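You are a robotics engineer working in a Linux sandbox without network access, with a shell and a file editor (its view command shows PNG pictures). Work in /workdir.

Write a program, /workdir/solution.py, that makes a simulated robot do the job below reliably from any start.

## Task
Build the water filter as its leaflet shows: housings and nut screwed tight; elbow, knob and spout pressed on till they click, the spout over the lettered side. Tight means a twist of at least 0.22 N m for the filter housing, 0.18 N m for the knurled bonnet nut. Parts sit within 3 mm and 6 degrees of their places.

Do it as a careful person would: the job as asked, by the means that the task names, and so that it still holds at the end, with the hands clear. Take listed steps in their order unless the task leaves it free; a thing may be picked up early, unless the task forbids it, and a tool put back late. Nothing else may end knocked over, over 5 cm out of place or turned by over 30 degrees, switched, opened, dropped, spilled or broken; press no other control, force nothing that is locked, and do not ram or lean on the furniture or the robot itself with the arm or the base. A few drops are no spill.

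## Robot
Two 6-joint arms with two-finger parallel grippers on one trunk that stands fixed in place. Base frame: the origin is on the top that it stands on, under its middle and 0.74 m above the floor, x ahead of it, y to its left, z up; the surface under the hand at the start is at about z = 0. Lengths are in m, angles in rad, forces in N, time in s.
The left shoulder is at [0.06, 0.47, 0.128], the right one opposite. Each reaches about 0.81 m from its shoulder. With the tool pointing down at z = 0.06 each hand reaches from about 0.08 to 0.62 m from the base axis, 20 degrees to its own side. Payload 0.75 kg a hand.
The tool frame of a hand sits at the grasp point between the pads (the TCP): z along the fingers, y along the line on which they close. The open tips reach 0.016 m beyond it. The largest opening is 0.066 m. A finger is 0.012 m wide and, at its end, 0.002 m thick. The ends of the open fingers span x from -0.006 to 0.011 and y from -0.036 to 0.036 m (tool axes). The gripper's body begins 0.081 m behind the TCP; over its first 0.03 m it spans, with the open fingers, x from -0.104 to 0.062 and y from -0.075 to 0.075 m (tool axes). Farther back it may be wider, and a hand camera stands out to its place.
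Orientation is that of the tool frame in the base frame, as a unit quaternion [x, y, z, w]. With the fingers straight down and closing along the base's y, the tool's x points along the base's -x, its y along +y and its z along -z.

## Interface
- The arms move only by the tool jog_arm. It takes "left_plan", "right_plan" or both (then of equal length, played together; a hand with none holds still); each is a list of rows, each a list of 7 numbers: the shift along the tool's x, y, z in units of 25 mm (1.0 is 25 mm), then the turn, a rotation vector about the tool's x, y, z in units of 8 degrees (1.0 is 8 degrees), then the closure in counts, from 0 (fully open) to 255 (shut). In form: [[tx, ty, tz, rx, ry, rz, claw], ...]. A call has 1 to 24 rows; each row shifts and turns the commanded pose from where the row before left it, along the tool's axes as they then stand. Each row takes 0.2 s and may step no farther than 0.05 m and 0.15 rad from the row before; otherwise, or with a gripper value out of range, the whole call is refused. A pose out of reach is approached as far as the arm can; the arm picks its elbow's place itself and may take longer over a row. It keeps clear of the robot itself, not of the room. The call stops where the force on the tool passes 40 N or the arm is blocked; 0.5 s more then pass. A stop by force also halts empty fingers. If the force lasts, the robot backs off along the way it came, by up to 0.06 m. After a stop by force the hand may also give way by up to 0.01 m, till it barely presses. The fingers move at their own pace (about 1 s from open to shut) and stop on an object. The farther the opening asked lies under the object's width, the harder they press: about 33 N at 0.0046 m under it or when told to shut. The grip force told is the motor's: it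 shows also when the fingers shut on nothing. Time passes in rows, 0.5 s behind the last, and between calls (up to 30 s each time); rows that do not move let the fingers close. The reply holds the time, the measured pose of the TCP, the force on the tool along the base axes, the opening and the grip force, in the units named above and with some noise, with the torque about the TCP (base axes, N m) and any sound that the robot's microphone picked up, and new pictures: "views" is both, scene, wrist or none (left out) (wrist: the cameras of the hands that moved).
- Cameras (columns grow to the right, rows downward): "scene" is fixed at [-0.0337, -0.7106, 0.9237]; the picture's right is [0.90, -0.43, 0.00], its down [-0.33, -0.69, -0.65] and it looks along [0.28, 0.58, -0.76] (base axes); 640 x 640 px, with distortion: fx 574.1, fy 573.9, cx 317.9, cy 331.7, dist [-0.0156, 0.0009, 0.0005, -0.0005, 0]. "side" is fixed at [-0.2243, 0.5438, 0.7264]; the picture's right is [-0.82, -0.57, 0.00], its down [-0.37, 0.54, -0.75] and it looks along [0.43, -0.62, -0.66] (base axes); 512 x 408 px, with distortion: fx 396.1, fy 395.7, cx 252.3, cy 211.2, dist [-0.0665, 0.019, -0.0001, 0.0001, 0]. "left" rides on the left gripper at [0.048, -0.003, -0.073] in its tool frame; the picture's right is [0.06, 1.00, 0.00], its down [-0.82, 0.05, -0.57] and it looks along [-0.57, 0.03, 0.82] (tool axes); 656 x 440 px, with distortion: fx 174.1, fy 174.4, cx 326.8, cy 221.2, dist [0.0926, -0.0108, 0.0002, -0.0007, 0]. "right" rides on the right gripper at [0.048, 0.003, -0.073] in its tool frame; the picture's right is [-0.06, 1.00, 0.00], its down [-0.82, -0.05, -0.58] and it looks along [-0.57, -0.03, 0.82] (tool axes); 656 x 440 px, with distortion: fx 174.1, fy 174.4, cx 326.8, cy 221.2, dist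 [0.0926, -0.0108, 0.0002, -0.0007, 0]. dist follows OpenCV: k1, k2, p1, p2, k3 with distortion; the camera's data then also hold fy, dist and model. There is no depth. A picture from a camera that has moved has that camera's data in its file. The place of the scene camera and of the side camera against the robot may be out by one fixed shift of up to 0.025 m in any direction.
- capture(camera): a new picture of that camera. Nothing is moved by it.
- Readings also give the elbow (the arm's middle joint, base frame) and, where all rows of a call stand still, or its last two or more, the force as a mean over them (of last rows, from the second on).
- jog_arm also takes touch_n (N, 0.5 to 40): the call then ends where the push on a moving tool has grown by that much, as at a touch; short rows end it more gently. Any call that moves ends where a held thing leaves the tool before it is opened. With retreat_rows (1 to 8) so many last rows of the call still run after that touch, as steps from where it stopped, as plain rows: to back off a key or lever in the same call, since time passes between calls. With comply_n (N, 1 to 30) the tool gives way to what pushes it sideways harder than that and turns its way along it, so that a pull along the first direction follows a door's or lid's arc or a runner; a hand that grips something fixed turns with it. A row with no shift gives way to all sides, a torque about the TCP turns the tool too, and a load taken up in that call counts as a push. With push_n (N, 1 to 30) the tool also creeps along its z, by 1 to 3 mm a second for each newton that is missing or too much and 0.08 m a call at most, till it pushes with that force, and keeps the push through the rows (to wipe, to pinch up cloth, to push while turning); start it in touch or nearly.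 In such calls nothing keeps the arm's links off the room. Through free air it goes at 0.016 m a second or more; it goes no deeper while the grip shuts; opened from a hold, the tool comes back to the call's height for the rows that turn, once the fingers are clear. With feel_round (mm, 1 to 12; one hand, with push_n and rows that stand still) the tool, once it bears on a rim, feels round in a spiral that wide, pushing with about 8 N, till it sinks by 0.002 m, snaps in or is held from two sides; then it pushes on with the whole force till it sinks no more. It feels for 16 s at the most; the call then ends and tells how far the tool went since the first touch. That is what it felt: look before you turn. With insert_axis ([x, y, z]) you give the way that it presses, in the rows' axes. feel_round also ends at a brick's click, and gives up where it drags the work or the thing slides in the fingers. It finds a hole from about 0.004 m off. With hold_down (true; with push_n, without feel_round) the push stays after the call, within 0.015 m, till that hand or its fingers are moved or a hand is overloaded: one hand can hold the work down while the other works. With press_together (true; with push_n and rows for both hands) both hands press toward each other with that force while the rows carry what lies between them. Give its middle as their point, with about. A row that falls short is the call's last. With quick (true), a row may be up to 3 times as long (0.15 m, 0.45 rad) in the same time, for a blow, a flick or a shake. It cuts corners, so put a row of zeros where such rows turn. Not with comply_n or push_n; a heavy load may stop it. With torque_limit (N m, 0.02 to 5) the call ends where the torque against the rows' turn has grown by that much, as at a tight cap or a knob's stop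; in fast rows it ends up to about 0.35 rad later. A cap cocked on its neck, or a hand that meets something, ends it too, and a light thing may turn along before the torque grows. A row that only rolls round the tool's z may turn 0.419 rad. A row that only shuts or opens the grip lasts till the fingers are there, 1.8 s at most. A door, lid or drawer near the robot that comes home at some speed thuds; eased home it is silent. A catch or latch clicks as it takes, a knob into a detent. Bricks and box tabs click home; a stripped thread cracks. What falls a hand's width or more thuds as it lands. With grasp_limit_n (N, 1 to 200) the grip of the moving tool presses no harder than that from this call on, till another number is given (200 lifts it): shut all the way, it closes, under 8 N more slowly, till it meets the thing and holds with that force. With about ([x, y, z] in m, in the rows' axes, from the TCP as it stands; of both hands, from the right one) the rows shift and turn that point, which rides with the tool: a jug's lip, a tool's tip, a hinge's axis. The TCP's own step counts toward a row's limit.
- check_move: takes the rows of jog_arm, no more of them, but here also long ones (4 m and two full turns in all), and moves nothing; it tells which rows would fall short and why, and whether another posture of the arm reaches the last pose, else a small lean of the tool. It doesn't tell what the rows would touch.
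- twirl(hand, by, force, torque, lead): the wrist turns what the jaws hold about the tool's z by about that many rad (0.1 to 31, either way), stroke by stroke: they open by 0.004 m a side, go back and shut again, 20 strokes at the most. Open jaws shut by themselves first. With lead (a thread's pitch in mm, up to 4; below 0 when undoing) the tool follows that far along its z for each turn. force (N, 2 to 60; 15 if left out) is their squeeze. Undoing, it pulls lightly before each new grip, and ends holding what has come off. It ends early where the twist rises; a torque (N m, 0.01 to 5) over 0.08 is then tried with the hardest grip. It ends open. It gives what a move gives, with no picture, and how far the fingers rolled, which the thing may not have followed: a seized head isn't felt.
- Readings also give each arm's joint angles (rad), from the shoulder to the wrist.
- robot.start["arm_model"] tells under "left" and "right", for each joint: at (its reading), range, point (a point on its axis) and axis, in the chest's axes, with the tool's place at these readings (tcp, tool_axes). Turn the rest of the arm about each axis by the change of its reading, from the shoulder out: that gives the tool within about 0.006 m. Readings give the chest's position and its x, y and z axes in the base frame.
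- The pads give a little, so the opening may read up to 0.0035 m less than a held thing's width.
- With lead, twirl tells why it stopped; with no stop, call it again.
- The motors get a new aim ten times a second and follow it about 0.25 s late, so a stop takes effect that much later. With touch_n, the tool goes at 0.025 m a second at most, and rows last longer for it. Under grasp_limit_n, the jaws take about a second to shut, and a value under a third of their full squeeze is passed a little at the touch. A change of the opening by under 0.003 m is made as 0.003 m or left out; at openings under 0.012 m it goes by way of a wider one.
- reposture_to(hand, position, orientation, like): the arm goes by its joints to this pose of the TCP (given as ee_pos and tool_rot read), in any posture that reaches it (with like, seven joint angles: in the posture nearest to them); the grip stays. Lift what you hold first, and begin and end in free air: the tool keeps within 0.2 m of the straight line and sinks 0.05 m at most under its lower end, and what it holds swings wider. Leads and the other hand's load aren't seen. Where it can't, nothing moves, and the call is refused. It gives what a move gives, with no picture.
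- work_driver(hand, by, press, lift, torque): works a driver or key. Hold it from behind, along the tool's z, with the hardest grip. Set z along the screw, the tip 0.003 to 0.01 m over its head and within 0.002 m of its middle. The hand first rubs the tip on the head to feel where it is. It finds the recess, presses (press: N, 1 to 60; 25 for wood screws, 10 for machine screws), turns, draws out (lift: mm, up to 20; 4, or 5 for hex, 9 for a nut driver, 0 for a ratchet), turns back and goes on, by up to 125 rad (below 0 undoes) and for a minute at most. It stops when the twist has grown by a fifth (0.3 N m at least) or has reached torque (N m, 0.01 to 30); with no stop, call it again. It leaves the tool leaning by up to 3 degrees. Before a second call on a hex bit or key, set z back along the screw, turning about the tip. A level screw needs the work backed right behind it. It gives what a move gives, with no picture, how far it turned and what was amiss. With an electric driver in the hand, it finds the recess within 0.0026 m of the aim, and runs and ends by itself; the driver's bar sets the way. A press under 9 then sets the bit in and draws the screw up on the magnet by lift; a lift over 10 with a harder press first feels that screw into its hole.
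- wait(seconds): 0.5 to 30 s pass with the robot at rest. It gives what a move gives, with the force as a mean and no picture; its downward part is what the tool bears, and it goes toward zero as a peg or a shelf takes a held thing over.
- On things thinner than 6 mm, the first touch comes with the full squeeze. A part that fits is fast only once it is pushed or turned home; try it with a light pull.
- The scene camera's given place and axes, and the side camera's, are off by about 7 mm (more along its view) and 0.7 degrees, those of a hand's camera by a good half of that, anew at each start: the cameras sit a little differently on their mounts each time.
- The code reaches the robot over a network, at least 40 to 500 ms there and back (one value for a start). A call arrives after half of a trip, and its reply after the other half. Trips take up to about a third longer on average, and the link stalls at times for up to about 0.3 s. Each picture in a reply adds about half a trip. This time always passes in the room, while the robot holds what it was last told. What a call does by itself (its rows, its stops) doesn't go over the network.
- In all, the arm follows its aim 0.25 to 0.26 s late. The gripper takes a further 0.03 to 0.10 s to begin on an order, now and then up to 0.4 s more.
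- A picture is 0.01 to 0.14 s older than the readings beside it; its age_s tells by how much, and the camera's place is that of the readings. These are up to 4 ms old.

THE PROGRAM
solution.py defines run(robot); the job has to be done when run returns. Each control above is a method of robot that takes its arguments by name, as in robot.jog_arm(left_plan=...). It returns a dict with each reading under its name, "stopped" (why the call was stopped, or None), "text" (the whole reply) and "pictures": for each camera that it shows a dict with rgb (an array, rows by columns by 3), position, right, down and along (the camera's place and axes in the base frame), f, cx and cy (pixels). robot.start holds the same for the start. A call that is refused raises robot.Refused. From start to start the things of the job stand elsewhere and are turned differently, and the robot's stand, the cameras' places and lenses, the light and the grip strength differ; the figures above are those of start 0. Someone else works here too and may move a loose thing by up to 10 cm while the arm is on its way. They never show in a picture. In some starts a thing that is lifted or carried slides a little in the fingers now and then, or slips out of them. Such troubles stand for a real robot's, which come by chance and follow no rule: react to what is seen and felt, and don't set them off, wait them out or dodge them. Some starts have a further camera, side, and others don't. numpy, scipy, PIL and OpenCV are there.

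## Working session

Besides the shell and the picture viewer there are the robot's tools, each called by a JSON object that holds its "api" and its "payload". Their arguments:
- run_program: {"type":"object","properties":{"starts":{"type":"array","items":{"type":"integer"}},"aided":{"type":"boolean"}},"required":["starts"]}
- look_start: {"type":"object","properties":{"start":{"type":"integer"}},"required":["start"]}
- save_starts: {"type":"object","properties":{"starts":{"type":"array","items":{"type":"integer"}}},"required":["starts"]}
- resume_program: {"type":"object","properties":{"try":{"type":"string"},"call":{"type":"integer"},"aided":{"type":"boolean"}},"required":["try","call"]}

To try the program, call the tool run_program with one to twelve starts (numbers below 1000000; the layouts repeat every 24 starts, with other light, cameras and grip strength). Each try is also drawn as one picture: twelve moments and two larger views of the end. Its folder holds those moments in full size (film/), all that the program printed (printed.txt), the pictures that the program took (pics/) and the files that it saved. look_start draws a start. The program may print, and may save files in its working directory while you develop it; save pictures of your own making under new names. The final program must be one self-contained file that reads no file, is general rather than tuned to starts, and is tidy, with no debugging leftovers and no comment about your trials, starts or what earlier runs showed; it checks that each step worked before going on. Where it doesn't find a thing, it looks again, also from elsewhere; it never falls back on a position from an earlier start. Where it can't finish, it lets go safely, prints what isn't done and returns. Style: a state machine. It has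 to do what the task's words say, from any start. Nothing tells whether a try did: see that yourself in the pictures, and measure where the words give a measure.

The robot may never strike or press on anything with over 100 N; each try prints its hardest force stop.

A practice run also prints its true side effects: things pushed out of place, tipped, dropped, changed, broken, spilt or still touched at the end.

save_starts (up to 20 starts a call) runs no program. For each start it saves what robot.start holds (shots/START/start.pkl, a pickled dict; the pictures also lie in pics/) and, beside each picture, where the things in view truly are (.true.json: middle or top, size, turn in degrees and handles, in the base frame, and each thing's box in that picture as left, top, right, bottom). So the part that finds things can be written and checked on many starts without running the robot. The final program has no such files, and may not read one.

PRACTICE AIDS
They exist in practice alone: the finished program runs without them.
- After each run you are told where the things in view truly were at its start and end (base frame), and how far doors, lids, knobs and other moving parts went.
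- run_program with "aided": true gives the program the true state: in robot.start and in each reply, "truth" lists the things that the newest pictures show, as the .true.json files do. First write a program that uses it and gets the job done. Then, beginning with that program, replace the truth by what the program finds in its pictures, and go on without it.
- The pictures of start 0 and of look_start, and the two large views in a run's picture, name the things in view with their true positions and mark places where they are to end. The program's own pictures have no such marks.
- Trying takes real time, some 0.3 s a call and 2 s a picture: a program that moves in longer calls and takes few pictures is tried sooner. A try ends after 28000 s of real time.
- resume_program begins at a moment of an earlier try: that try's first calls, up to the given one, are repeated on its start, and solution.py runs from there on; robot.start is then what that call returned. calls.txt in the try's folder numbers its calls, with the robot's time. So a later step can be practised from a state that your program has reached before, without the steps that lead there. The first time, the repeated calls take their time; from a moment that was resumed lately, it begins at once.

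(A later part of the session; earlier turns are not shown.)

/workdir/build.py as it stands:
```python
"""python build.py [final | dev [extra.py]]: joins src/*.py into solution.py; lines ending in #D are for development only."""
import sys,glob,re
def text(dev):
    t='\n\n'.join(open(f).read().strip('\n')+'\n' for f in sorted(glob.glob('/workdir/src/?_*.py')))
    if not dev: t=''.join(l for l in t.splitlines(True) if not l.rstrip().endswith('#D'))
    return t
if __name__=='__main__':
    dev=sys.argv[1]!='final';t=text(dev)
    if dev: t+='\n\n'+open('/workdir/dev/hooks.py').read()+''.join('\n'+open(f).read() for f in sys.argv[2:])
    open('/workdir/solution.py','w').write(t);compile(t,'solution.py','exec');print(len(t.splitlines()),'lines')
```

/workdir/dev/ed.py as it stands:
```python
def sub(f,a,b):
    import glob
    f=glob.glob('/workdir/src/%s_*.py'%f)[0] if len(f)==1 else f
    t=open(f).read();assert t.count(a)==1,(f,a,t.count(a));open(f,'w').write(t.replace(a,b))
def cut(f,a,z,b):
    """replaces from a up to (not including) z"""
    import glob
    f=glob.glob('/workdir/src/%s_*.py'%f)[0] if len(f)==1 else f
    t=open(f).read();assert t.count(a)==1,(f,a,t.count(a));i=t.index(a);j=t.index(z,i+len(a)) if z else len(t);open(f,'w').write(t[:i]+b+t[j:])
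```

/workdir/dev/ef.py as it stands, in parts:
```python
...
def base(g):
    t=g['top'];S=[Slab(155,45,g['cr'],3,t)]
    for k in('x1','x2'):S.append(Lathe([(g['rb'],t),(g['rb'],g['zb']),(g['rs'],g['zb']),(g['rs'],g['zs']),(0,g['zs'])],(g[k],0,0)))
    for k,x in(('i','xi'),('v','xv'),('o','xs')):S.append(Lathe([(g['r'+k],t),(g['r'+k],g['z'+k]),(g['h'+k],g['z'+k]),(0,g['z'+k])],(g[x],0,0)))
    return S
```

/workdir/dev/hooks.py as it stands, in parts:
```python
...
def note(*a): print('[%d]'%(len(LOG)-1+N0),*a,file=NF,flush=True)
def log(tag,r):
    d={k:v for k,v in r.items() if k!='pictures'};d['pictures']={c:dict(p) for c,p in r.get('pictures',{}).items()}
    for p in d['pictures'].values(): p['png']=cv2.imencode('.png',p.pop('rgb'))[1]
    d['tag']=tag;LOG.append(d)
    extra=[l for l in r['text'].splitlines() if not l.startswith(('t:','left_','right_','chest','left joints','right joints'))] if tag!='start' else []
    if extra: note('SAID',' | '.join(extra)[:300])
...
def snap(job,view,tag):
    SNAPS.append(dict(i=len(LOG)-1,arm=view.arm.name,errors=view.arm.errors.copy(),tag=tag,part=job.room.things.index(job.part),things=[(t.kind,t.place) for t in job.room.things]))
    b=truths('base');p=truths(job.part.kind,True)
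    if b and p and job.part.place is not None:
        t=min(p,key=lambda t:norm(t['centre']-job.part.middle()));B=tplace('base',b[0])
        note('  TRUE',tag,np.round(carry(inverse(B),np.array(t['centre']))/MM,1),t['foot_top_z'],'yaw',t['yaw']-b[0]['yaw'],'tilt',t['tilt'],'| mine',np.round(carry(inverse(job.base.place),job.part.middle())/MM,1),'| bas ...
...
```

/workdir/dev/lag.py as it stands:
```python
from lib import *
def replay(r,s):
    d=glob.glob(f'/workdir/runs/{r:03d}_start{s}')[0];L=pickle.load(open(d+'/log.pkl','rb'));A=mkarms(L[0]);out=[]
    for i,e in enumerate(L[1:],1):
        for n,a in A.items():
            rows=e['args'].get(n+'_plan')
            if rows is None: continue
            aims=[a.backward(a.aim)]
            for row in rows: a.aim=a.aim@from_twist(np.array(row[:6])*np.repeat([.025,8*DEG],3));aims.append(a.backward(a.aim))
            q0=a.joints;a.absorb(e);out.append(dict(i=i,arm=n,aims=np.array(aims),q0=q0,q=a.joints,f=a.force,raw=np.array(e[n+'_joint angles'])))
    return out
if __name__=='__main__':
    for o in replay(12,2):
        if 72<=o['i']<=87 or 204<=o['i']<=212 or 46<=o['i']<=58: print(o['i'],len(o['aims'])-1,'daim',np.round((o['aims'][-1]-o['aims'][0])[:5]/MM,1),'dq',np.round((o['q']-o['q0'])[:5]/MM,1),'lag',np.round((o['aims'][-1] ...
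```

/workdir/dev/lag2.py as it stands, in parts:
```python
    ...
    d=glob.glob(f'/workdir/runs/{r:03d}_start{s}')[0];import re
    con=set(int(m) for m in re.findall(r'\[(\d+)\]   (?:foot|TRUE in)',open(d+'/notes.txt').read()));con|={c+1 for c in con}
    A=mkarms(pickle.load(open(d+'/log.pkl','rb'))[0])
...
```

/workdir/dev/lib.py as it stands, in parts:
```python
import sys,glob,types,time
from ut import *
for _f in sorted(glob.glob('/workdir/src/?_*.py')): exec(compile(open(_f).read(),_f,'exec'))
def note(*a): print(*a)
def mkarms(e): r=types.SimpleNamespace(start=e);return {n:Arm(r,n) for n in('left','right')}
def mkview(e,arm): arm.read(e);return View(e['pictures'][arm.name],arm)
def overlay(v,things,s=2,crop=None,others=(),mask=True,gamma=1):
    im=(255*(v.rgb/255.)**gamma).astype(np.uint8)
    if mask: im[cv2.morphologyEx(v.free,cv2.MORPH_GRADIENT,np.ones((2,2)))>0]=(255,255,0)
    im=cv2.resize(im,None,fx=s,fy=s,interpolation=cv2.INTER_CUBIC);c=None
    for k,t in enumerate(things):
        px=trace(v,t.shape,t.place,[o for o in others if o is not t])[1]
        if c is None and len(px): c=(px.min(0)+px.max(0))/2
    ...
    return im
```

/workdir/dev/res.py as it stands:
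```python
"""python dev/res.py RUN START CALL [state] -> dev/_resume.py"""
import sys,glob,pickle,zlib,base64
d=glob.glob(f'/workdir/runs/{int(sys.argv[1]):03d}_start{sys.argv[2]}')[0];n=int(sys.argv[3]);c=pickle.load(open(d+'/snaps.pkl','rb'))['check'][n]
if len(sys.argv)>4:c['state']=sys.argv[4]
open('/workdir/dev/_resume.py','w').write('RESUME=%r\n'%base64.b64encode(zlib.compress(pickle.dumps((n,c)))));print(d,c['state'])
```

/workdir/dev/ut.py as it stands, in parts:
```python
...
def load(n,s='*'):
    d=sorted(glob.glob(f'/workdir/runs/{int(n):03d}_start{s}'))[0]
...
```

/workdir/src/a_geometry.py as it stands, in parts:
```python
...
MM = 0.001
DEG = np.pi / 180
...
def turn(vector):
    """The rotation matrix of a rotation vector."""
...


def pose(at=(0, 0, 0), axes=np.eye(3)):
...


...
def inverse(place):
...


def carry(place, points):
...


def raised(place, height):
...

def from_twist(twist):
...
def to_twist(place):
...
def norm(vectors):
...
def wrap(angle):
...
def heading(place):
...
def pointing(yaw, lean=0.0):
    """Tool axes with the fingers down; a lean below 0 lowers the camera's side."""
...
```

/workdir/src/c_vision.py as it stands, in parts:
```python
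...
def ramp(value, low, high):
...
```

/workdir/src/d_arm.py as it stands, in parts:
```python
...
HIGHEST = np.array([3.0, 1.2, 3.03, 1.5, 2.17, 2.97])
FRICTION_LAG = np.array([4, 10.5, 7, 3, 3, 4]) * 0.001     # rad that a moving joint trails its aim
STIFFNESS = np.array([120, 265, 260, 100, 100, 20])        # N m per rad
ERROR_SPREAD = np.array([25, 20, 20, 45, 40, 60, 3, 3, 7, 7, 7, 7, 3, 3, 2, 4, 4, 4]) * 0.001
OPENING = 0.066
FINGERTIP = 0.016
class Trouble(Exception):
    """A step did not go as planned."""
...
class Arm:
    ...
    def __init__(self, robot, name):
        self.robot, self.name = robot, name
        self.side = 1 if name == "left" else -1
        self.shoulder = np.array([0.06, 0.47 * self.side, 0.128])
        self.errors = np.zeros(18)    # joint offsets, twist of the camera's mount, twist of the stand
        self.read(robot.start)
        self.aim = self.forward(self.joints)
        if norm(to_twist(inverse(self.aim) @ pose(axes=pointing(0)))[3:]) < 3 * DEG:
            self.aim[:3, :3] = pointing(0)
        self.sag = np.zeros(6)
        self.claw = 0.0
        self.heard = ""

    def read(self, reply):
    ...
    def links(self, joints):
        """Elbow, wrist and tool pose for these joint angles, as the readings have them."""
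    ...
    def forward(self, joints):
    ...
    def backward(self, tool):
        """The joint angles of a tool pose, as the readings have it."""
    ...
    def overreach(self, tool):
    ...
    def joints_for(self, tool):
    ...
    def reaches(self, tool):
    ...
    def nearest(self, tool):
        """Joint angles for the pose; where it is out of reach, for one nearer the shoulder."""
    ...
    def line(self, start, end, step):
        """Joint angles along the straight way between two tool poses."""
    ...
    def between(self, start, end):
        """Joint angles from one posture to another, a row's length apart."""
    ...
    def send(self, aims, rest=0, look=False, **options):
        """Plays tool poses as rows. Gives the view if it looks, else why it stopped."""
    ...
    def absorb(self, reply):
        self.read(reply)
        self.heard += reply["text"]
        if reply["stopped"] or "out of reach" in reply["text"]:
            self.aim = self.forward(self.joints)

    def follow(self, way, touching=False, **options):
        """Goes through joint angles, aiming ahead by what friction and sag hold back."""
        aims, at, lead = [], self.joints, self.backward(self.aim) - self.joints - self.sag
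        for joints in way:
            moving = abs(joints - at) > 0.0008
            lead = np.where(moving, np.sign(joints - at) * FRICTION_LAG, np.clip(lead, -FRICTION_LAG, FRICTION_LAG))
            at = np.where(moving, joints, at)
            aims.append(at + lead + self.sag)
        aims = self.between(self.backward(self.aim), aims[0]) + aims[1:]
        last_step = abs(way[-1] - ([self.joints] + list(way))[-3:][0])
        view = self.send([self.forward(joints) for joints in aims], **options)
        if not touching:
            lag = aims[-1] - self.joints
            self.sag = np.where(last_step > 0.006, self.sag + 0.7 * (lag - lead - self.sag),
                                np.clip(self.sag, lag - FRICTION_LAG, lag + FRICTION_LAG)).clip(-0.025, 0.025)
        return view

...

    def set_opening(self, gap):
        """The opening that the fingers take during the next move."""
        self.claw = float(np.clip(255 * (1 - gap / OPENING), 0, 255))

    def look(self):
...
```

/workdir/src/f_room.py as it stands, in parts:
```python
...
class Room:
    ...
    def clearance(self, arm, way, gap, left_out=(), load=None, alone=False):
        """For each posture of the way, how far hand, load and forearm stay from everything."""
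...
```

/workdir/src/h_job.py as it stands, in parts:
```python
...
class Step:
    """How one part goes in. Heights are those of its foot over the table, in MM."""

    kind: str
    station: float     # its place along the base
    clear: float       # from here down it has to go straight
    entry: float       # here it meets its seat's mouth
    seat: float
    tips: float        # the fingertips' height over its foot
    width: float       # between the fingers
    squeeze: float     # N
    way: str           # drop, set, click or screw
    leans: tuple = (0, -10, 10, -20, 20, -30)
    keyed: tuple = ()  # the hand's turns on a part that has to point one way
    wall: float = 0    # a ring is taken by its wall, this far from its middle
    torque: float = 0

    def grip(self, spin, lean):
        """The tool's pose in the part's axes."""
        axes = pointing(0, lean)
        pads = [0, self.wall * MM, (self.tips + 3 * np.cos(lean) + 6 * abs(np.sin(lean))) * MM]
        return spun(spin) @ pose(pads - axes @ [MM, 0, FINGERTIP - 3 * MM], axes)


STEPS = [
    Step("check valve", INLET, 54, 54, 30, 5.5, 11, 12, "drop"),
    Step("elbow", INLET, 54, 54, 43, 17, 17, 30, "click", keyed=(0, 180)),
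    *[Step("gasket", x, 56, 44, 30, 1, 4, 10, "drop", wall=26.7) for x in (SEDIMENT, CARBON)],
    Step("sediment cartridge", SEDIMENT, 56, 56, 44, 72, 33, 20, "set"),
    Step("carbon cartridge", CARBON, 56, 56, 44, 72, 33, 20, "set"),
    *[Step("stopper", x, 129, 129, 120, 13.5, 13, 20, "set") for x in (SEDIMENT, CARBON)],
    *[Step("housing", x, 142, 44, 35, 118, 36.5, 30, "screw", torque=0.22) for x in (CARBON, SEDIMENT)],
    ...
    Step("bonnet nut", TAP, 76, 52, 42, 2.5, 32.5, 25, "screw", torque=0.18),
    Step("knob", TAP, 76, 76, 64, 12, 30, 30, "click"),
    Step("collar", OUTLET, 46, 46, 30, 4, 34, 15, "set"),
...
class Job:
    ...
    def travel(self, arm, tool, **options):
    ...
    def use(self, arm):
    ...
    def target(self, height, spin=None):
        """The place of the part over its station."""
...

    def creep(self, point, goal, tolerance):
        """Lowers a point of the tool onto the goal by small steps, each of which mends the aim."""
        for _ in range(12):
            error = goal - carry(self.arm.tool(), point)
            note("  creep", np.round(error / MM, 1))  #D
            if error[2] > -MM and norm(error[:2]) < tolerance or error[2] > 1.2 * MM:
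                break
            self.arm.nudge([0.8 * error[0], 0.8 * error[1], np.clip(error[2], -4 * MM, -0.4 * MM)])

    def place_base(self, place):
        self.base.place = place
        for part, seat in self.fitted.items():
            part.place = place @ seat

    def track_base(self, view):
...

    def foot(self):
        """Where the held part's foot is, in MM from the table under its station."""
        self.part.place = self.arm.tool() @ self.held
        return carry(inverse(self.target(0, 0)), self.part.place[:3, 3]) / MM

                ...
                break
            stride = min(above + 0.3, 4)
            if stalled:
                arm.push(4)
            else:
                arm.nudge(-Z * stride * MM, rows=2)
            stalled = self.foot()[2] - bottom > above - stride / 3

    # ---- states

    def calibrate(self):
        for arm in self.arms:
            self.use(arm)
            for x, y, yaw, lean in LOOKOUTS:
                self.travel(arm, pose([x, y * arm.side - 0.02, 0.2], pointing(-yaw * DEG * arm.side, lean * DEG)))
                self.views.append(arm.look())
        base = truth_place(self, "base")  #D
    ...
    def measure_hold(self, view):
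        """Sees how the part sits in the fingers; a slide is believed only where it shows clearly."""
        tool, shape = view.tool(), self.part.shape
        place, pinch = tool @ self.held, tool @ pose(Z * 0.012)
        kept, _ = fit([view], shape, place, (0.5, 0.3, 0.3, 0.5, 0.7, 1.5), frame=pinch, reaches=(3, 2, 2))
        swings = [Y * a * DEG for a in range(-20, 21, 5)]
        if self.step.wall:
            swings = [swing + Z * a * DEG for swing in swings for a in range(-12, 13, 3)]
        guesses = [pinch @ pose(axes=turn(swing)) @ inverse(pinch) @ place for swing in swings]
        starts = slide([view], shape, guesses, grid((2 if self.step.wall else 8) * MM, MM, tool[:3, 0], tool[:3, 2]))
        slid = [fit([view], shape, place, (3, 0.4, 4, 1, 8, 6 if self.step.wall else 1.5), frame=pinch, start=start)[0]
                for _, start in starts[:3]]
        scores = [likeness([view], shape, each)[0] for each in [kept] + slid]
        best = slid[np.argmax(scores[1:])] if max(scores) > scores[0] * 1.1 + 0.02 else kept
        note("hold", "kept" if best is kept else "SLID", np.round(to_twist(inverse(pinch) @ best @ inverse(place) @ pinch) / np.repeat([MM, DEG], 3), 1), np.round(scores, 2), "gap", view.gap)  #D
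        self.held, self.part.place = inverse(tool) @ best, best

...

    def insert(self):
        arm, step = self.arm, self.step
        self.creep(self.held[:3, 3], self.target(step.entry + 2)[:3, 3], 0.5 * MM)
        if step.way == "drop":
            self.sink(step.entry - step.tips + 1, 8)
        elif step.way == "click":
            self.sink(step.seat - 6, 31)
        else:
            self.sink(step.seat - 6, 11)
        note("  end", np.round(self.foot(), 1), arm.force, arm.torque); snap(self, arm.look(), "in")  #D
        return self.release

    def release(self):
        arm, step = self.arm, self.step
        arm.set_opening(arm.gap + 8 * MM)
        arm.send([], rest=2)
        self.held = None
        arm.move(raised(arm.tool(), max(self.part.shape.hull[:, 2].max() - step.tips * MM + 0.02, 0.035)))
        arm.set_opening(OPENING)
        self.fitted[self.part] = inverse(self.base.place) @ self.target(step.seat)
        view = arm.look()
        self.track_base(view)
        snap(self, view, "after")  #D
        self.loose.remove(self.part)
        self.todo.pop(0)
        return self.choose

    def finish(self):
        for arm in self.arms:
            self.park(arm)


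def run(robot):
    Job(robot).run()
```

View /workdir/view/a.png

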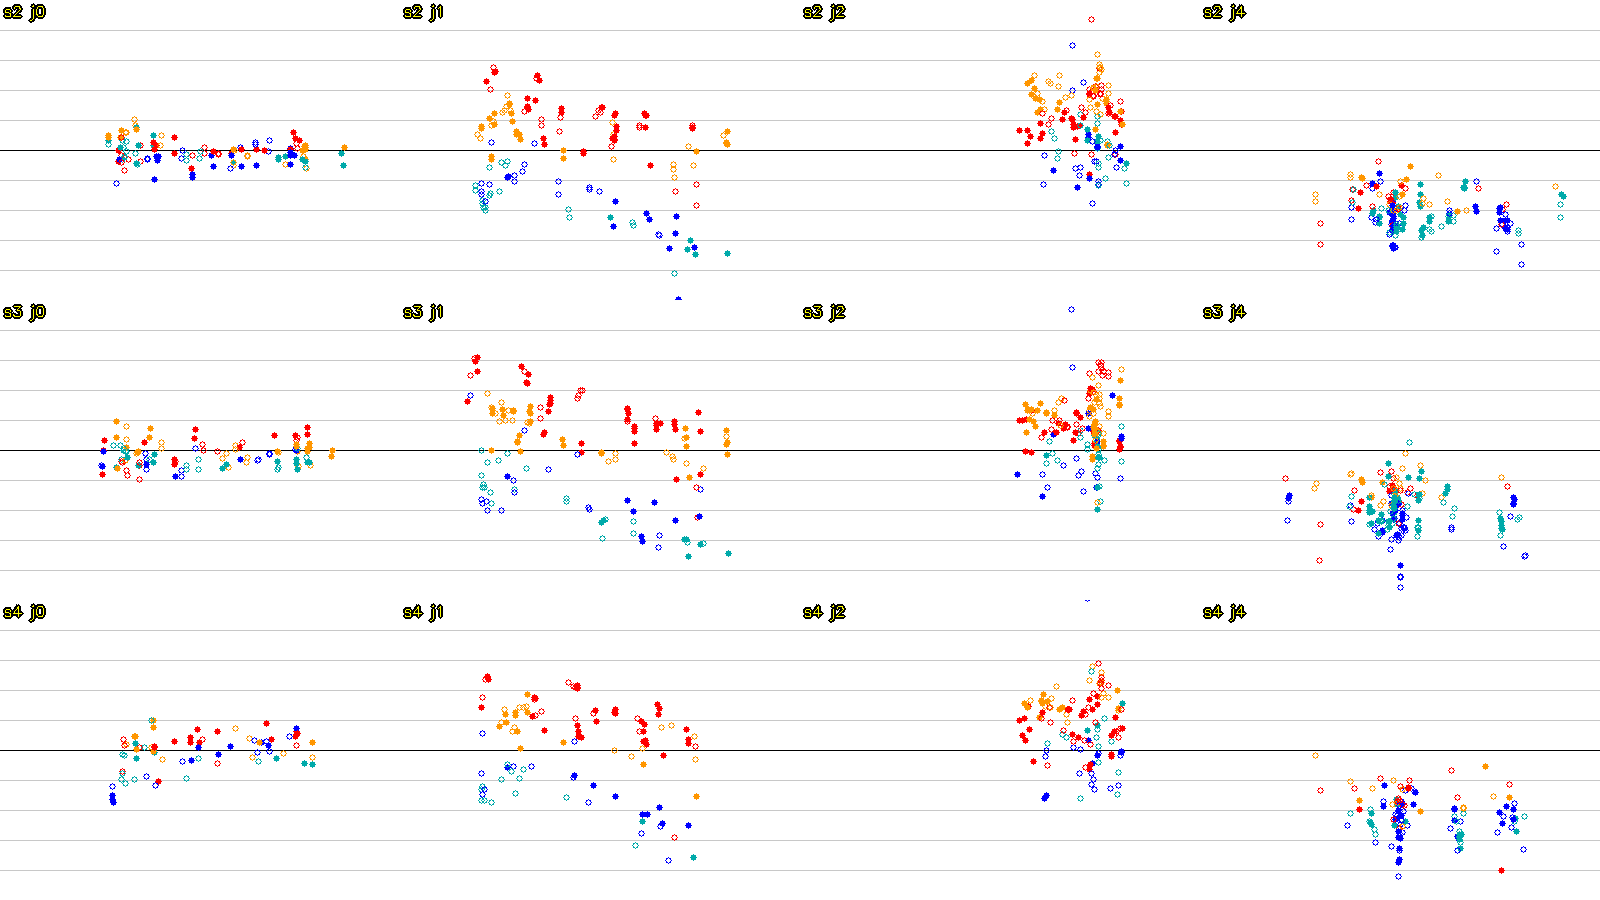

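```bash
cd /workdir/dev && export OMP_NUM_THREADS=1 OPENBLAS_NUM_THREADS=1 && cat > lag3.py <<'E'
from lag import *
import re
ims=[]
for r,s in ((12,2),(12,3),(12,4)):
    d=glob.glob(f'/workdir/runs/{r:03d}_start{s}')[0]
    con=set(int(m) for m in re.findall(r'\[(\d+)\]   (?:foot|TRUE in)',open(d+'/notes.txt').read()));con|={c+1 for c in con}
    L0=pickle.load(open(d+'/log.pkl','rb'))[0];A=mkarms(L0);R_=replay(r,s)
    for n,a in A.items():
        D=[o for o in R_ if o['arm']==n and o['i'] not in con]
        for o in D:
            el,wr,t=a.links(o['q']);u=turn(Z*o['q'][0])[:,0];R=lambda p:(p-a.shoulder)@u;h=(wr+t[:3,3])/2
            o['lever']=[R(h),.3*R(el)+.2*R(wr)+.5*R(h),.3*R(wr)+.7*R(h)-R(el),0,R(h)-R(wr),0]
            o['last']=o['aims'][-1]-o['aims'][max(-3,-len(o['aims']))];o['T']=a.forward(o['aims'][-1])
        q=np.array([o['q'] for o in D]);dq=q-[o['q0'] for o in D];last=np.array([o['last'] for o in D]);lev=np.array([o['lever'] for o in D])
        ok=(abs(dq)>.003)&(dq*last>0)&(abs(last)<.06);sg=np.sign(dq)
        def lags(x): return np.array([wrap(a.backward(from_twist(x)@o['T'])-o['q']) for o in D])
        def res(x,show=False):
            l=lags(x);out=[]
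            for j in range(6):
                M=np.c_[np.ones(len(D)),sg[:,j],lev[:,j]*(j!=0),lev[:,j]*sg[:,j]*(j==1)][ok[:,j]];c=np.linalg.lstsq(M,l[ok[:,j],j],rcond=None)[0];e=l[ok[:,j],j]-M@c;out.append(e)
                if show: print('   j',j,np.round(c/MM,1),'sd',round(1.48*np.median(abs(e))/MM,1),ok[:,j].sum())
            return np.concatenate(out)/MM
        x=least_squares(res,np.zeros(6),x_scale=1e-3,loss='soft_l1',f_scale=2).x
        print(s,n,'T0',np.round(x/MM,1),'before',np.median(abs(res(x*0))).round(2),'after',np.median(abs(res(x))).round(2));res(x,True)
        raw=np.array([o['raw'] for o in D]);
print(raw[:3],q[:3])
E
python lag3.py
```

```text
2 left T0 [ 8.6  1.1  6.  -1.5 -1.8 15. ] before 2.88 after 2.06
   j 0 [18.4  1.9  0.   0. ] sd 2.1 32
   j 1 [  1.3   2.  -58.6  36.3] sd 3.0 59
   j 2 [  2.5   7.9 -21.8   0. ] sd 3.3 58
   j 3 [-0.7  2.   0.   0. ] sd 2.1 29
   j 4 [ -2.6   3.3 -38.4   0. ] sd 3.2 69
   j 5 [-0.8  1.3  0.   0. ] sd 3.6 38
2 right T0 [ 0.2 -0.2  6.4  3.9 -1.1  4.7] before 3.02 after 2.58
   j 0 [-1.3  1.4  0.   0. ] sd 3.4 19
   j 1 [  1.5   6.3 -60.5  17.1] sd 5.4 29
   j 2 [-8.6 10.6 18.   0. ] sd 3.8 30
   j 3 [3.9 2.7 0.  0. ] sd 2.0 19
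   j 4 [  -2.5    3.8 -106.3    0. ] sd 3.7 37
   j 5 [-3.1  4.   0.   0. ] sd 4.7 26
3 left T0 [-12.3   2.3  10.5  -5.9  -0.6 -28.9] before 3.73 after 2.18
   j 0 [-25.    1.9   0.    0. ] sd 2.9 20
   j 1 [ -5.8   0.2 -38.1  35.1] sd 2.6 52
   j 2 [  7.7   7.5 -70.2   0. ] sd 4.3 55
   j 3 [-0.3  2.2  0.   0. ] sd 3.4 26
   j 4 [ 5.8  4.4 18.2  0. ] sd 4.2 59
   j 5 [-1.4  0.5  0.   0. ] sd 4.2 28
3 right T0 [ 5.4 -0.4  4.7 -1.6 -6.4 -4.9] before 3.03 after 2.18
   j 0 [-9.9  1.1  0.   0. ] sd 2.4 29
   j 1 [ -2.    2.1 -36.2  27.8] sd 2.9 32
   j 2 [ -5.2   6.8 -19.8   0. ] sd 4.0 44
   j 3 [-4.1  1.8  0.   0. ] sd 3.2 28
   j 4 [  2.9   3.4 -87.6   0. ] sd 3.1 48
   j 5 [-0.5  2.9  0.   0. ] sd 4.7 29
4 left T0 [ -9.4   3.9   8.4  -1.   -3.8 -27.2] before 3.59 after 2.74
   j 0 [-17.2   1.6   0.    0. ] sd 2.6 26
   j 1 [ -3.8   0.9 -36.5  31.8] sd 3.8 59
   j 2 [  0.9   7.  -55.    0. ] sd 4.4 58
   j 3 [0.5 0.7 0.  0. ] sd 3.2 30
   j 4 [ 6.4  3.8 19.9  0. ] sd 4.7 65
   j 5 [ 0.1 -0.1  0.   0. ] sd 4.9 32
4 right T0 [-1.6 -0.8  5.3  0.1 -0.9  7.3] before 3.23 after 2.25
   j 0 [2.1 2.9 0.  0. ] sd 3.6 20
   j 1 [ -0.1   1.9 -39.5  37.1] sd 3.3 29
   j 2 [-7.4  6.3 10.8  0. ] sd 3.0 26
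   j 3 [1.2 1.5 0.  0. ] sd 3.2 25
   j 4 [ -0.6   4.4 -75.6   0. ] sd 3.3 30
   j 5 [ 0.2 -0.7  0.   0. ] sd 3.7 23
[[ 0.23  -0.469  0.     2.039  0.     1.578 -1.346]
 [ 1.248  0.183  0.     1.442  0.002  1.529  1.237]
 [ 1.248  0.183  0.     1.44   0.002  1.529  1.241]] [[ 0.232 -0.468  2.038 -0.001  1.578 -1.342]
 [ 1.247  0.183  1.44   0.002  1.53   1.239]
 [ 1.247  0.184  1.44   0.002  1.53   1.241]]
```

```bash
cd /workdir/dev && python - <<'E'
from ed import *
sub('d','''FRICTION_LAG = np.array([4, 10.5, 7, 3, 3, 4]) * 0.001     # rad that a moving joint trails its aim
''','''STEERING = np.array([0.25, 0, 0, 1, 1, 0])                 # each joint's share in small sideways steps
''')
sub('d','''        self.aim = self.forward(self.joints)
        if norm(to_twist(inverse(self.aim) @ pose(axes=pointing(0)))[3:]) < 3 * DEG:
            self.aim[:3, :3] = pointing(0)
        self.sag = np.zeros(6)
''','''        self.aim = raised(self.forward(self.joints), 6.5 * MM)    # the commanded pose, under which the arm hangs
        if norm(to_twist(inverse(self.aim) @ pose(axes=pointing(0)))[3:]) < 3 * DEG:
            self.aim[:3, :3] = pointing(0)
        self.trim = np.zeros(6)       # what the last moves have shown the aim to lack
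''')
sub('d','''        self.heard += reply["text"]
''','''        self.heard += reply.get("heard") or ""
''')
cut('d','    def follow(','    def set_opening','''    def levers(self, joints, point):
        """How a point of the tool moves with each joint."""
        places = np.array([carry(self.tool(joints + step), point) for step in np.eye(7, 6) * 1e-5])
        return (places[:6] - places[6]).T / 1e-5

    def softness(self, joints):
        """How far each joint sags under the arm's weight, and how far friction holds it back."""
        elbow, wrist, tool = self.links(joints)
        outward = turn(Z * joints[0])[:, 0]
        elbow, wrist, hand = (np.array([elbow, wrist, (wrist + tool[:3, 3]) / 2]) - self.shoulder) @ outward
        load = 0.3 * elbow + 0.2 * wrist + 0.5 * hand
        return (np.array([0, 47 * load, 22 * (hand - elbow), 0, 60 * (hand - wrist), 0]) * 0.001,
                np.array([2, 2 + 32 * abs(load), 7.2, 2, 3.8, 2.5]) * 0.001)

    def follow(self, way, push=0, **options):
        """Goes through joint angles, aiming ahead by sag, friction and a downward push in N."""
        aims, at = [], self.joints
        for joints in way:
            moving = np.sign(joints - at) * (abs(joints - at) > 0.0003)
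            sag, friction = self.softness(joints)
            windup = self.levers(joints, Z * FINGERTIP)[2] * push / STIFFNESS if push else 0
            aims.append(joints - sag + moving * friction - windup + self.trim)
            at = joints
        aims = self.between(self.backward(self.aim), aims[0]) + aims[1:]
        view = self.send([self.forward(joints) for joints in aims], **options)
        if not push:
            self.trim = np.clip(self.trim + 0.4 * np.clip(at - self.joints, -0.015, 0.015), -0.025, 0.025)
        return view

    def move(self, tool, step=8 * MM, **options):
        return self.follow(self.line(self.tool(), tool, step), **options)

    def nudge(self, point, aside, down, **options):
        """Lowers a point of the tool a little and steers it by the wrist, whose joints stick least."""
        joints = self.backward(raised(self.forward(self.joints), -down))
        return self.follow([joints + STEERING * (np.linalg.pinv(self.levers(joints, point)[:2] * STEERING) @ aside)],
                           **options)

''')
cut('h','    def creep(','    def place_base','''    def creep(self, point, goal, tolerance):
        """Lowers a point of the tool onto the goal by small steps, each of which mends the aim."""
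        for _ in range(12):
            error = goal - carry(self.arm.tool(), point)
            note("  creep", np.round(error / MM, 1), np.round(self.arm.trim / MM))  #D
            low = error[2] > -0.8 * MM
            if low and norm(error[:2]) < tolerance:
                break
            self.arm.nudge(point, 0.8 * error[:2], 0 if low else min(-0.7 * error[2], 5 * MM))

''')
cut('h','    def foot(','    # ---- states','''    def height(self, point):
        return carry(self.arm.tool(), point)[2] / MM - self.base.place[2, 3] / MM

    def sink(self, point, bottom, force, line=None):
        """Lowers a point of the tool till it is that low, something snaps or the push has grown to the force.

        It is steered along the upright line through the given point, if there is one.
        """
        arm, push, stalled = self.arm, 0.1, False
        arm.heard = ""
        for _ in range(30):
            before = self.height(point)
            note("  sink", np.round(carry(inverse(self.target(0, 0)) @ arm.tool(), point) / MM, 1), push, arm.force, arm.torque)  #D
            push += 4 * stalled
            if before < bottom + 0.3 or "snap" in arm.heard or stalled and (push > 1.5 * force or arm.force[2] > force):
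                break
            stride = 0.4 if stalled else min(before - bottom + 0.3, 2.5)
            aside = np.zeros(2) if line is None else 0.7 * (line - carry(arm.tool(), point))[:2]
            arm.nudge(point, aside, stride * MM, push=push)
            stalled = before - self.height(point) < 0.6
        return self.height(point)

''')
cut('h','    def insert(','    def finish','''    def insert(self):
        """Feels for the seat's mouth, round about if need be, and lets the part down into it."""
        arm, step, foot = self.arm, self.step, self.held[:3, 3]
        mouth = self.target(step.entry + 1.5)[:3, 3]
        self.creep(foot, mouth, 0.5 * MM)
        bottom = step.entry - step.tips + 1 if step.way == "drop" else step.seat - 4
        inside = max(step.entry - 2.5, bottom + 0.5)
        self.sink(foot, inside - 0.5, 5, mouth)
        for index in range(30):
            if self.height(foot) < inside:
                break
            spot = mouth + turn(Z * 3.6 * index ** 0.5)[0] * 0.7 * MM * index ** 0.5
            arm.nudge(foot, (spot - carry(arm.tool(), foot))[:2], 0.4 * MM, push=4)
            note("  feel", np.round(carry(inverse(self.target(0, 0)) @ arm.tool(), foot) / MM, 1), arm.force)  #D
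        else:
            raise Trouble("it does not go in")
        self.sink(foot, bottom, 12)
        self.part.place = arm.tool() @ self.held
        note("  end", np.round(self.height(foot), 1), arm.force, arm.torque); snap(self, arm.look(), "in")  #D
        return self.release

    def release(self):
        arm, step = self.arm, self.step
        arm.set_opening(arm.gap + 8 * MM)
        arm.follow([arm.joints], push=0.1, rest=1)
        self.fitted[self.part] = inverse(self.base.place) @ self.target(max(self.height(self.held[:3, 3]), step.seat))
        self.held = None
        arm.move(raised(arm.tool(), max(self.part.shape.hull[:, 2].max() - step.tips * MM + 0.015, 0.025)))
        view = arm.look()
        self.track_base(view)
        snap(self, view, "free")  #D
        return self.press if step.press else self.inspect

    def press(self):
        """Presses the part home with the fingertips; their height then tells how deep it sits."""
        arm, step = self.arm, self.step
        gap, top = step.press
        point = np.array([3 * MM, 0, FINGERTIP])
        arm.set_opening(gap * MM)
        yaw = heading(-arm.tool())
        for yaw in (yaw, yaw + np.sign(arm.joints[5]) * 90 * DEG) if step.wall else (yaw,):
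            face = carry(self.part.place, Z * top * MM)
            above = pose(face + Z * 9 * MM, pointing(yaw)) @ pose(-point)
            arm.move(raised(above, 6 * MM), rest=1)
            arm.move(above, 3 * MM)
            self.creep(point, face + Z * 2 * MM, 0.8 * MM)
            depth = self.sink(point, step.seat + top - 5, 30) - top
            note("  pressed", round(depth, 1), arm.force); snap(self, arm.look(), "pressed")  #D
            arm.move(raised(arm.tool(), 0.025))
        return self.inspect

    def inspect(self):
        arm, step = self.arm, self.step
        arm.set_opening(OPENING)
        self.fitted[self.part] = inverse(self.base.place) @ self.target(step.seat)
        view = arm.look()
        self.track_base(view)
        snap(self, view, "after")  #D
        self.loose.remove(self.part)
        self.todo.pop(0)
        return self.choose

''')
sub('h','''    torque: float = 0
''','''    press: tuple = ()  # the fingers' gap and their height over its foot when they press it home
    torque: float = 0
''')
sub('h','''"click", keyed=(0, 180))''','''"click", keyed=(0, 180), press=(3, 35))''')
sub('h','''wall=26.7)''','''wall=26.7, press=(51, 5))''')
sub('h','''13.5, 13, 20, "set")''','''13.5, 13, 25, "set", press=(3, 22))''')
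sub('h','''30, 30, "click")''','''30, 30, "click", press=(12, 23))''')
sub('h','''scores[0] * 1.1 + 0.02''','''scores[0] * (1 if self.step.wall else 1.4) + 0.03''')
E
cd /workdir && cat > dev/_x.py <<'E'
def main(job,state):
    job.step=STEPS[2];job.part=job.room.things[6];job.arm=arm=job.arms[0]
    for a in job.arms: a.aim=raised(a.aim,.0065)
    job.part.place=job.target(41)
    job.press()
    job.step=copy.copy(STEPS[2]);job.step.station=-34;arm.set_opening(3*MM)
    for lean in (0,-20,20,-10,10):
        p=job.target(40)@pose([0,.025,0]);point=Z*FINGERTIP
        t=pose(p[:3,3],pointing(0,lean*DEG))@pose(-point)
        arm.move(raised(t,.03),rest=1);arm.move(t);job.creep(point,p[:3,3]-Z*.005,MM)
        h=job.sink(point,20,8);note('LEAN',lean,h,np.arcsin(arm.tool()[2,0])/DEG)
        if lean==0: h=job.sink(point,20,30);note('LEAN hard',lean,h)
        arm.move(raised(t,.03))
E
python dev/res.py 12 2 122 && python build.py dev dev/_resume.py dev/_x.py
```

```text
/workdir/runs/012_start2 approach
1312 lines
```

{"api": "resume_program", "payload": {"try": "012_start2", "call": 122, "aided": true}}

```text
start 2: the program ran to its end; ended at 379 s after 101 calls; force stops 0; side effects: none; picture: runs/013_start2/film.png
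truly, at the start (base frame, m): filter base middle [0.151, -0.059, 0.028], turned -89.0 degrees; green check valve middle [0.256, 0.154, 0.006], turned -74.0 degrees; red gasket middle [0.053, 0.255, 0.014], turned -75.0 degrees; pleated sediment cartridge middle [0.161, 0.22, 0.043], turned -129.0 degrees; cartridge stopper middle [0.251, -0.382, 0.024], turned -100.0 degrees; red gasket middle [0.077, 0.166, 0.014], turned -75.0 degrees; carbon cartridge middle [0.327, 0.209, 0.043], turned -120.0 degrees; cartridge stopper middle [0.242, -0.432, 0.024], turned -100.0 degrees; brass valve core middle [0.061, -0.29, 0.023], turned -115.0 degrees; spout collar middle [0.024, -0.171, 0.008], turned -125.0 degrees; inlet elbow middle [0.263, -0.316, 0.029], turned -100.0 degrees; filter housing middle [0.368, 0.132, 0.065], turned -65.0 degrees; filter housing middle [0.419, 0.231, 0.065], turned -118.0 degrees; knurled bonnet nut middle [0.308, -0.176, 0.007], turned -77.0 degrees; blue tap knob middle [0.355, -0.369, 0.012], turned -112.0 degrees; gooseneck spout middle [0.211, -0.482, 0.072], turned -100.0 degrees
truly, at the end (base frame, m): filter base middle [0.151, -0.059, 0.028], turned -89.0 degrees; green check valve middle [0.148, 0.075, 0.036], turned -10.0 degrees; red gasket middle [0.149, 0.017, 0.033], turned -31.0 degrees; pleated sediment cartridge middle [0.161, 0.22, 0.043], turned -129.0 degrees; cartridge stopper middle [0.25, -0.383, 0.024], turned -100.0 degrees; red gasket middle [0.068, 0.168, 0.014], turned -80.0 degrees; carbon cartridge middle [0.327, 0.209, 0.043], turned -120.0 degrees; cartridge stopper middle [0.241, -0.432, 0.024], turned -100.0 degrees; brass valve core middle [0.061, -0.29, 0.023], turned -115.0 degrees; spout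 collar middle [0.024, -0.171, 0.008], turned -125.0 degrees; inlet elbow middle [0.111, 0.039, 0.048], turned 79.0 degrees; filter housing middle [0.368, 0.132, 0.065], turned -65.0 degrees; filter housing middle [0.419, 0.231, 0.065], turned -118.0 degrees; knurled bonnet nut middle [0.308, -0.176, 0.007], turned -77.0 degrees; blue tap knob middle [0.355, -0.369, 0.012], turned -112.0 degrees; gooseneck spout middle [0.211, -0.483, 0.072], turned -100.0 degrees
```

```bash
cd /workdir && cut -c1-105 runs/013_start2/notes.txt | head -60; grep LEAN runs/013_start2/notes.txt
```

```text
[124]   creep [ 0.4 -0.6 -7. ] [-1.  3. -4.  1.  2. -4.]
[125]   creep [ 0.1 -0.1 -2.7] [-1.  3. -3.  1. -0. -4.]
[126]   creep [ 0.  -0.  -0.6] [-0.  2. -2.  1. -1. -4.]
[126]   sink [-0.  -0.  48.6] 0.1 [ 0.2 -1.3  4.4] [0.25 0.14 0.07]
[127]   sink [ 0.6  0.2 46.5] 0.1 [ 0.2 -2.   5.5] [0.21 0.2  0.05]
[128]   sink [ 0.2  0.  45.3] 0.1 [-0.5  0.2  7.8] [0.33 0.17 0.05]
[129]   sink [ 0.3  0.1 45. ] 0.1 [ 0.8 -5.1 10.3] [0.28 0.17 0.  ]
[130]   sink [ 0.6  0.1 44.4] 4.1 [ 0.4 -4.3 12.1] [0.3  0.09 0.01]
[131]   sink [ 1.   0.  43.6] 4.1 [ 0.5 -4.1 13.8] [ 0.35  0.   -0.02]
[132]   sink [ 1.   0.  43.5] 4.1 [ 0.7 -2.8 14.3] [0.34 0.11 0.01]
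[133]   sink [ 1.2  0.5 42.6] 8.1 [ 1.6 -7.3 16.4] [ 0.31  0.   -0.06]
[134]   sink [ 1.2  0.4 41.4] 8.1 [ 0.9 -4.3 16.1] [ 0.3  -0.01  0.01]
[135]   sink [ 1.3  0.2 40.4] 8.1 [ 1.5 -6.3 17.3] [0.29 0.14 0.04]
[136]   sink [ 1.1  0.4 39. ] 8.1 [ 0.1 -1.4 15.1] [0.24 0.23 0.04]
[137]   sink [ 1.1  0.4 37.5] 8.1 [ 0.   0.2 14.2] [0.28 0.22 0.07]
[138]   sink [ 1.3  0.4 36.2] 8.1 [ 1.6 -4.4 16.2] [0.28 0.22 0.06]
[139]   sink [ 1.3  0.4 35.1] 8.1 [ 1.7 -4.  15.8] [0.28 0.18 0.01]
[140]   sink [ 1.4  0.4 35. ] 8.1 [ 1.6 -2.8 17.5] [0.46 0.22 0.05]
[141]   sink [ 1.2  0.5 35.1] 12.1 [-0.5  3.4 17.5] [ 0.2  -0.01  0.05]
[142]   sink [ 1.4  0.4 35.2] 16.1 [ 1.8 -9.6 28.1] [0.93 0.04 0.07]
[143]   sink [ 1.3  0.4 35.3] 20.1 [ 0.7 -7.  28.8] [ 0.59 -0.03  0.06]
[144]   sink [ 1.2  0.4 35.4] 24.1 [ 1.3 -4.4 32.3] [ 0.47 -0.06  0.06]
[144]   pressed 30.2 [ 1.3 -4.4 32.3]
[145]   TRUE pressed [-75.    0.3  33. ] [0.03, 0.036] yaw 57.0 tilt 1 | mine [-76.   -0.   43.5] | base 
[148]   creep [-0.8  0.1 -7. ] [-2.  4. -7. -1.  2. -6.]
[149]   creep [-0.8  0.3 -2.5] [-2.  4. -7. -2.  2. -6.]
[150]   creep [-0.3  0.3 -1.5] [-3.  4. -6. -2.  1. -7.]
[151]   creep [-0.4  0.3 -0.2] [-2.  4. -6. -3.  2. -6.]
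[151]   sink [ 0.3  0.4 48.2] 0.1 [ 0.  -0.1  4.2] [ 0.25 -0.06 -0.04]
[152]   sink [ 0.4  0.5 45.9] 0.1 [ 0.9 -2.5  4.6] [ 0.3  -0.08 -0.01]
[153]   sink [ 0.1  0.4 44. ] 0.1 [ 1.2 -1.9  4.7] [ 0.31 -0.05 -0.03]
[154]   sink [ 0.1  0.4 42.7] 0.1 [ 0.3 -2.8  5.1] [ 0.31 -0.07 -0.07]
[155]   sink [-0.3  0.6 40.9] 0.1 [ 0.2 -2.4  4.1] [ 0.29 -0.04 -0.06]
[156]   sink [-0.8  0.1 38.9] 0.1 [ 0.1 -3.1  5. ] [ 0.31 -0.02 -0.01]
[157]   sink [-0.8  0.3 37.5] 0.1 [ 0.5 -2.8  4.6] [ 0.3  -0.01 -0.03]
[158]   sink [-1.   0.2 35.2] 0.1 [ 0.7 -2.8  4.6] [ 0.27 -0.01 -0.05]
[159]   sink [-1.   0.3 35. ] 0.1 [0.2 1.3 6.7] [ 0.23 -0.1   0.01]
[160]   sink [-1.   0.3 35. ] 4.1 [-0.5 -0.3  9.1] [0.09 0.07 0.05]
[161]   sink [-1.   0.3 35. ] 8.1 [ 0.1 -2.8 13.6] [ 0.3   0.   -0.03]
[162]   sink [-1.   0.3 34.7] 12.1 [-0.9  1.1 16.8] [ 0.31 -0.02 -0.03]
[163]   sink [-1.   0.3 34.7] 16.1 [ 2.8 -6.7 25.8] [ 0.49  0.41 -0.12]
[164]   sink [-1.   0.3 34.8] 20.1 [ 0.9 -5.6 28.5] [ 0.42  0.27 -0.07]
[165]   sink [-1.   0.3 34.8] 24.1 [ 0.6 -7.1 32. ] [ 0.35 -0.11 -0.03]
[165]   pressed 29.6 [ 0.6 -7.1 32. ]
[166]   TRUE pressed [-75.    0.3  33. ] [0.03, 0.035] yaw 57.0 tilt 0 | mine [-76.   -0.   43.5] | base 
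[169]   creep [ 0.4  1.7 -5.5] [-1.  3. -3. -1. -2. -7.]
[170]   creep [ 0.5  1.6 -2. ] [-1.  4. -3. -1.  0. -7.]
[171]   creep [ 0.7 -0.4  0.4] [-1.  3. -3. -1. -2. -6.]
[171]   sink [-13.   21.   34.6] 0.1 [-0.3  0.   2.3] [-0.32  0.05  0.05]
[172]   sink [-12.8  20.9  34.2] 0.1 [ 1.5 -4.5  9.8] [ 0.31  0.23 -0.02]
[172] LEAN 0 34.128563988113946 0.022705186285194395
[172]   sink [-12.8  20.9  34.2] 0.1 [ 1.5 -4.5  9.8] [ 0.31  0.23 -0.02]
[173]   sink [-12.8  20.9  34.1] 0.1 [ 2.2 -4.8 10.3] [ 0.32  0.24 -0.01]
[174]   sink [-12.8  21.2  34.1] 4.1 [ 1.6 -9.3 12.2] [0.24 0.19 0.02]
[175]   sink [-13.   21.2  34.1] 8.1 [-1.   1.8 12.8] [-0.24 -0.06 -0.03]
[176]   sink [-13.   21.2  34.2] 12.1 [ 2.2 -6.6 17.7] [-0.01  0.13  0.  ]
[177]   sink [-12.6  22.   29.6] 16.1 [  2.6 -10.2  17.2] [0.21 0.15 0.01]
[178]   sink [-12.1  22.   29.6] 16.1 [ 2.6 -9.8 27.9] [ 0.35  0.22 -0.04]
[179]   sink [-12.1  21.9  29.6] 20.1 [  2.5 -11.4  29.7] [ 0.38  0.26 -0.02]
[180]   sink [-12.1  22.   29.6] 24.1 [ 0.4 -2.2 31.5] [-0.24  0.25 -0.05]
[172] LEAN 0 34.128563988113946 0.022705186285194395
[180] LEAN hard 0 29.54423458940484
[198] LEAN -20 33.00859437960684 -20.615815582259344
[206] LEAN 20 30.490916012357367 20.03577873323331
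[215] LEAN -10 31.29395572662413 -10.142489515703353
[222] LEAN 10 29.889413555756164 10.317181823733307
```

```bash
cd /workdir/dev && python - <<'E'
from ed import *
sub('h','''axes @ [MM, 0, FINGERTIP - 3 * MM]''','''axes @ [2 * MM, 0, FINGERTIP - 3 * MM]''')
sub('h','''        return self.press if step.press else self.inspect
''','''        return self.press if step.press else self.screw if step.torque else self.inspect
''')
sub('h','''    def inspect(self):
''','''    def sweep(self):
        """The arm, the lean and the run of the hand's turns that give the best stroke on a thread."""
        spins, sweeps = np.arange(720, 0, -7.5) * DEG, []
        for arm in self.arms:
            for lean in np.array([0, 15, -15, 20, -20, 25, -25, 30, -30, 35, -35]) * DEG:
                tools = [self.part.place @ self.step.grip(spin, lean) for spin in spins[:48]]
                free = self.room.clearance(arm, [arm.joints_for(tool) for tool in tools], (self.step.width + 10) * MM,
                                           [self.part, *self.inside()], alone=True)
                good = np.tile((free > 8 * MM) & [arm.reaches(tool) for tool in tools], 2)
                ends = np.flatnonzero(np.diff(np.r_[False, good, False])).reshape(-1, 2)
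                for first, last in ends:
                    strain = max(ramp(arm.overreach(tool), -0.1, 0) for tool in (tools * 2)[first:last])
                    sweeps.append((min(last - first, 14) - abs(lean) / (4 * DEG) - 2 * strain, arm, lean, spins[first:last][:40]))
        return max(sweeps, key=lambda sweep: sweep[0])[1:]

    def inside(self):
        return [part for part, seat in self.fitted.items() if abs(seat[0, 3] / MM - self.step.station) < 5]

    def screw(self):
        step, part = self.step, self.part
        arm, lean, spins = self.sweep()
        note("SWEEP", arm.name, lean / DEG, len(spins))  #D
        self.use(arm)
        grips = [step.grip(spin, lean) for spin in spins]
        pinch = np.array([2 * MM, 0, FINGERTIP - 3 * MM])
        arm.set_opening((step.width + 12) * MM)
        self.track_base(self.travel(arm, raised(part.place @ grips[0], 0.03), rest=1, look=True))
        arm.move(raised(part.place @ grips[0], 6 * MM))
        for stroke in range(12):
            self.creep(pinch, carry(part.place @ grips[0], pinch), 0.6 * MM)
            arm.set_opening(0)
            view = arm.send([], rest=1, look=True, grasp_limit_n=200)
            snap(self, view, "stroke")  #D
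            for index in range(1, len(grips), 2):
                level = carry(arm.tool(), pinch)[2] - carry(part.place @ grips[0], pinch)[2]
                arm.follow([arm.nearest(raised(part.place @ grip, level)) for grip in grips[index:index + 2]], push=4)
                twist = -arm.torque @ arm.tool()[:3, 2]
                note("  turn", index * 7.5, np.round(carry(inverse(self.target(0, 0)) @ arm.tool(), pinch) / MM, 1), "T", round(twist, 2), arm.force, arm.gap, arm.squeeze)  #D
                if twist > step.torque + 0.2:
                    break
            view = arm.look()
            snap(self, view, "turned")  #D
            self.fitted[part] = raised(self.fitted[part], level)
            arm.set_opening((step.width + 10) * MM)
            arm.follow([arm.joints], push=0.1, rest=1)
            self.track_base(arm.look())
            if twist > step.torque + 0.2:
                break
            arm.follow([arm.nearest(raised(part.place @ grip, 3 * MM)) for grip in grips[::-1]])
        arm.move(raised(arm.tool(), 0.04))
        return self.inspect

    def inspect(self):
''')
sub('h','''        yaw = heading(-arm.tool())
        for yaw in (yaw, yaw + np.sign(arm.joints[5]) * 90 * DEG) if step.wall else (yaw,):
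            face = carry(self.part.place, Z * top * MM)
            above = pose(face + Z * 9 * MM, pointing(yaw)) @ pose(-point)
            arm.move(raised(above, 6 * MM), rest=1)
            arm.move(above, 3 * MM)
            self.creep(point, face + Z * 2 * MM, 0.8 * MM)
            depth = self.sink(point, step.seat + top - 5, 30) - top
            note("  pressed", round(depth, 1), arm.force); snap(self, arm.look(), "pressed")  #D
            arm.move(raised(arm.tool(), 0.025))
''','''        face = carry(self.part.place, Z * top * MM)
        above = pose(face + Z * 8 * MM, arm.tool()[:3, :3]) @ pose(-point)
        arm.move(raised(above, 8 * MM), rest=1)
        arm.move(above, 4 * MM)
        self.creep(point, face + Z * 2 * MM, 0.8 * MM)
        depth = self.sink(point, step.seat + top - 5, 30, face) - top
        note("  pressed", round(depth, 1), arm.force); snap(self, arm.look(), "pressed")  #D
        arm.move(raised(arm.tool(), 0.025))
''')
sub('h','''        self.sink(foot, bottom, 12)
''','''        self.sink(foot, bottom, 30 if step.kind == "spout" else 12)
''')
E
cd /workdir && cat > dev/_x.py <<'E'
def halt(job,name): return name=='release' and job.step.kind=='spout'
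E
python build.py dev dev/_x.py
```

```text
1348 lines
```

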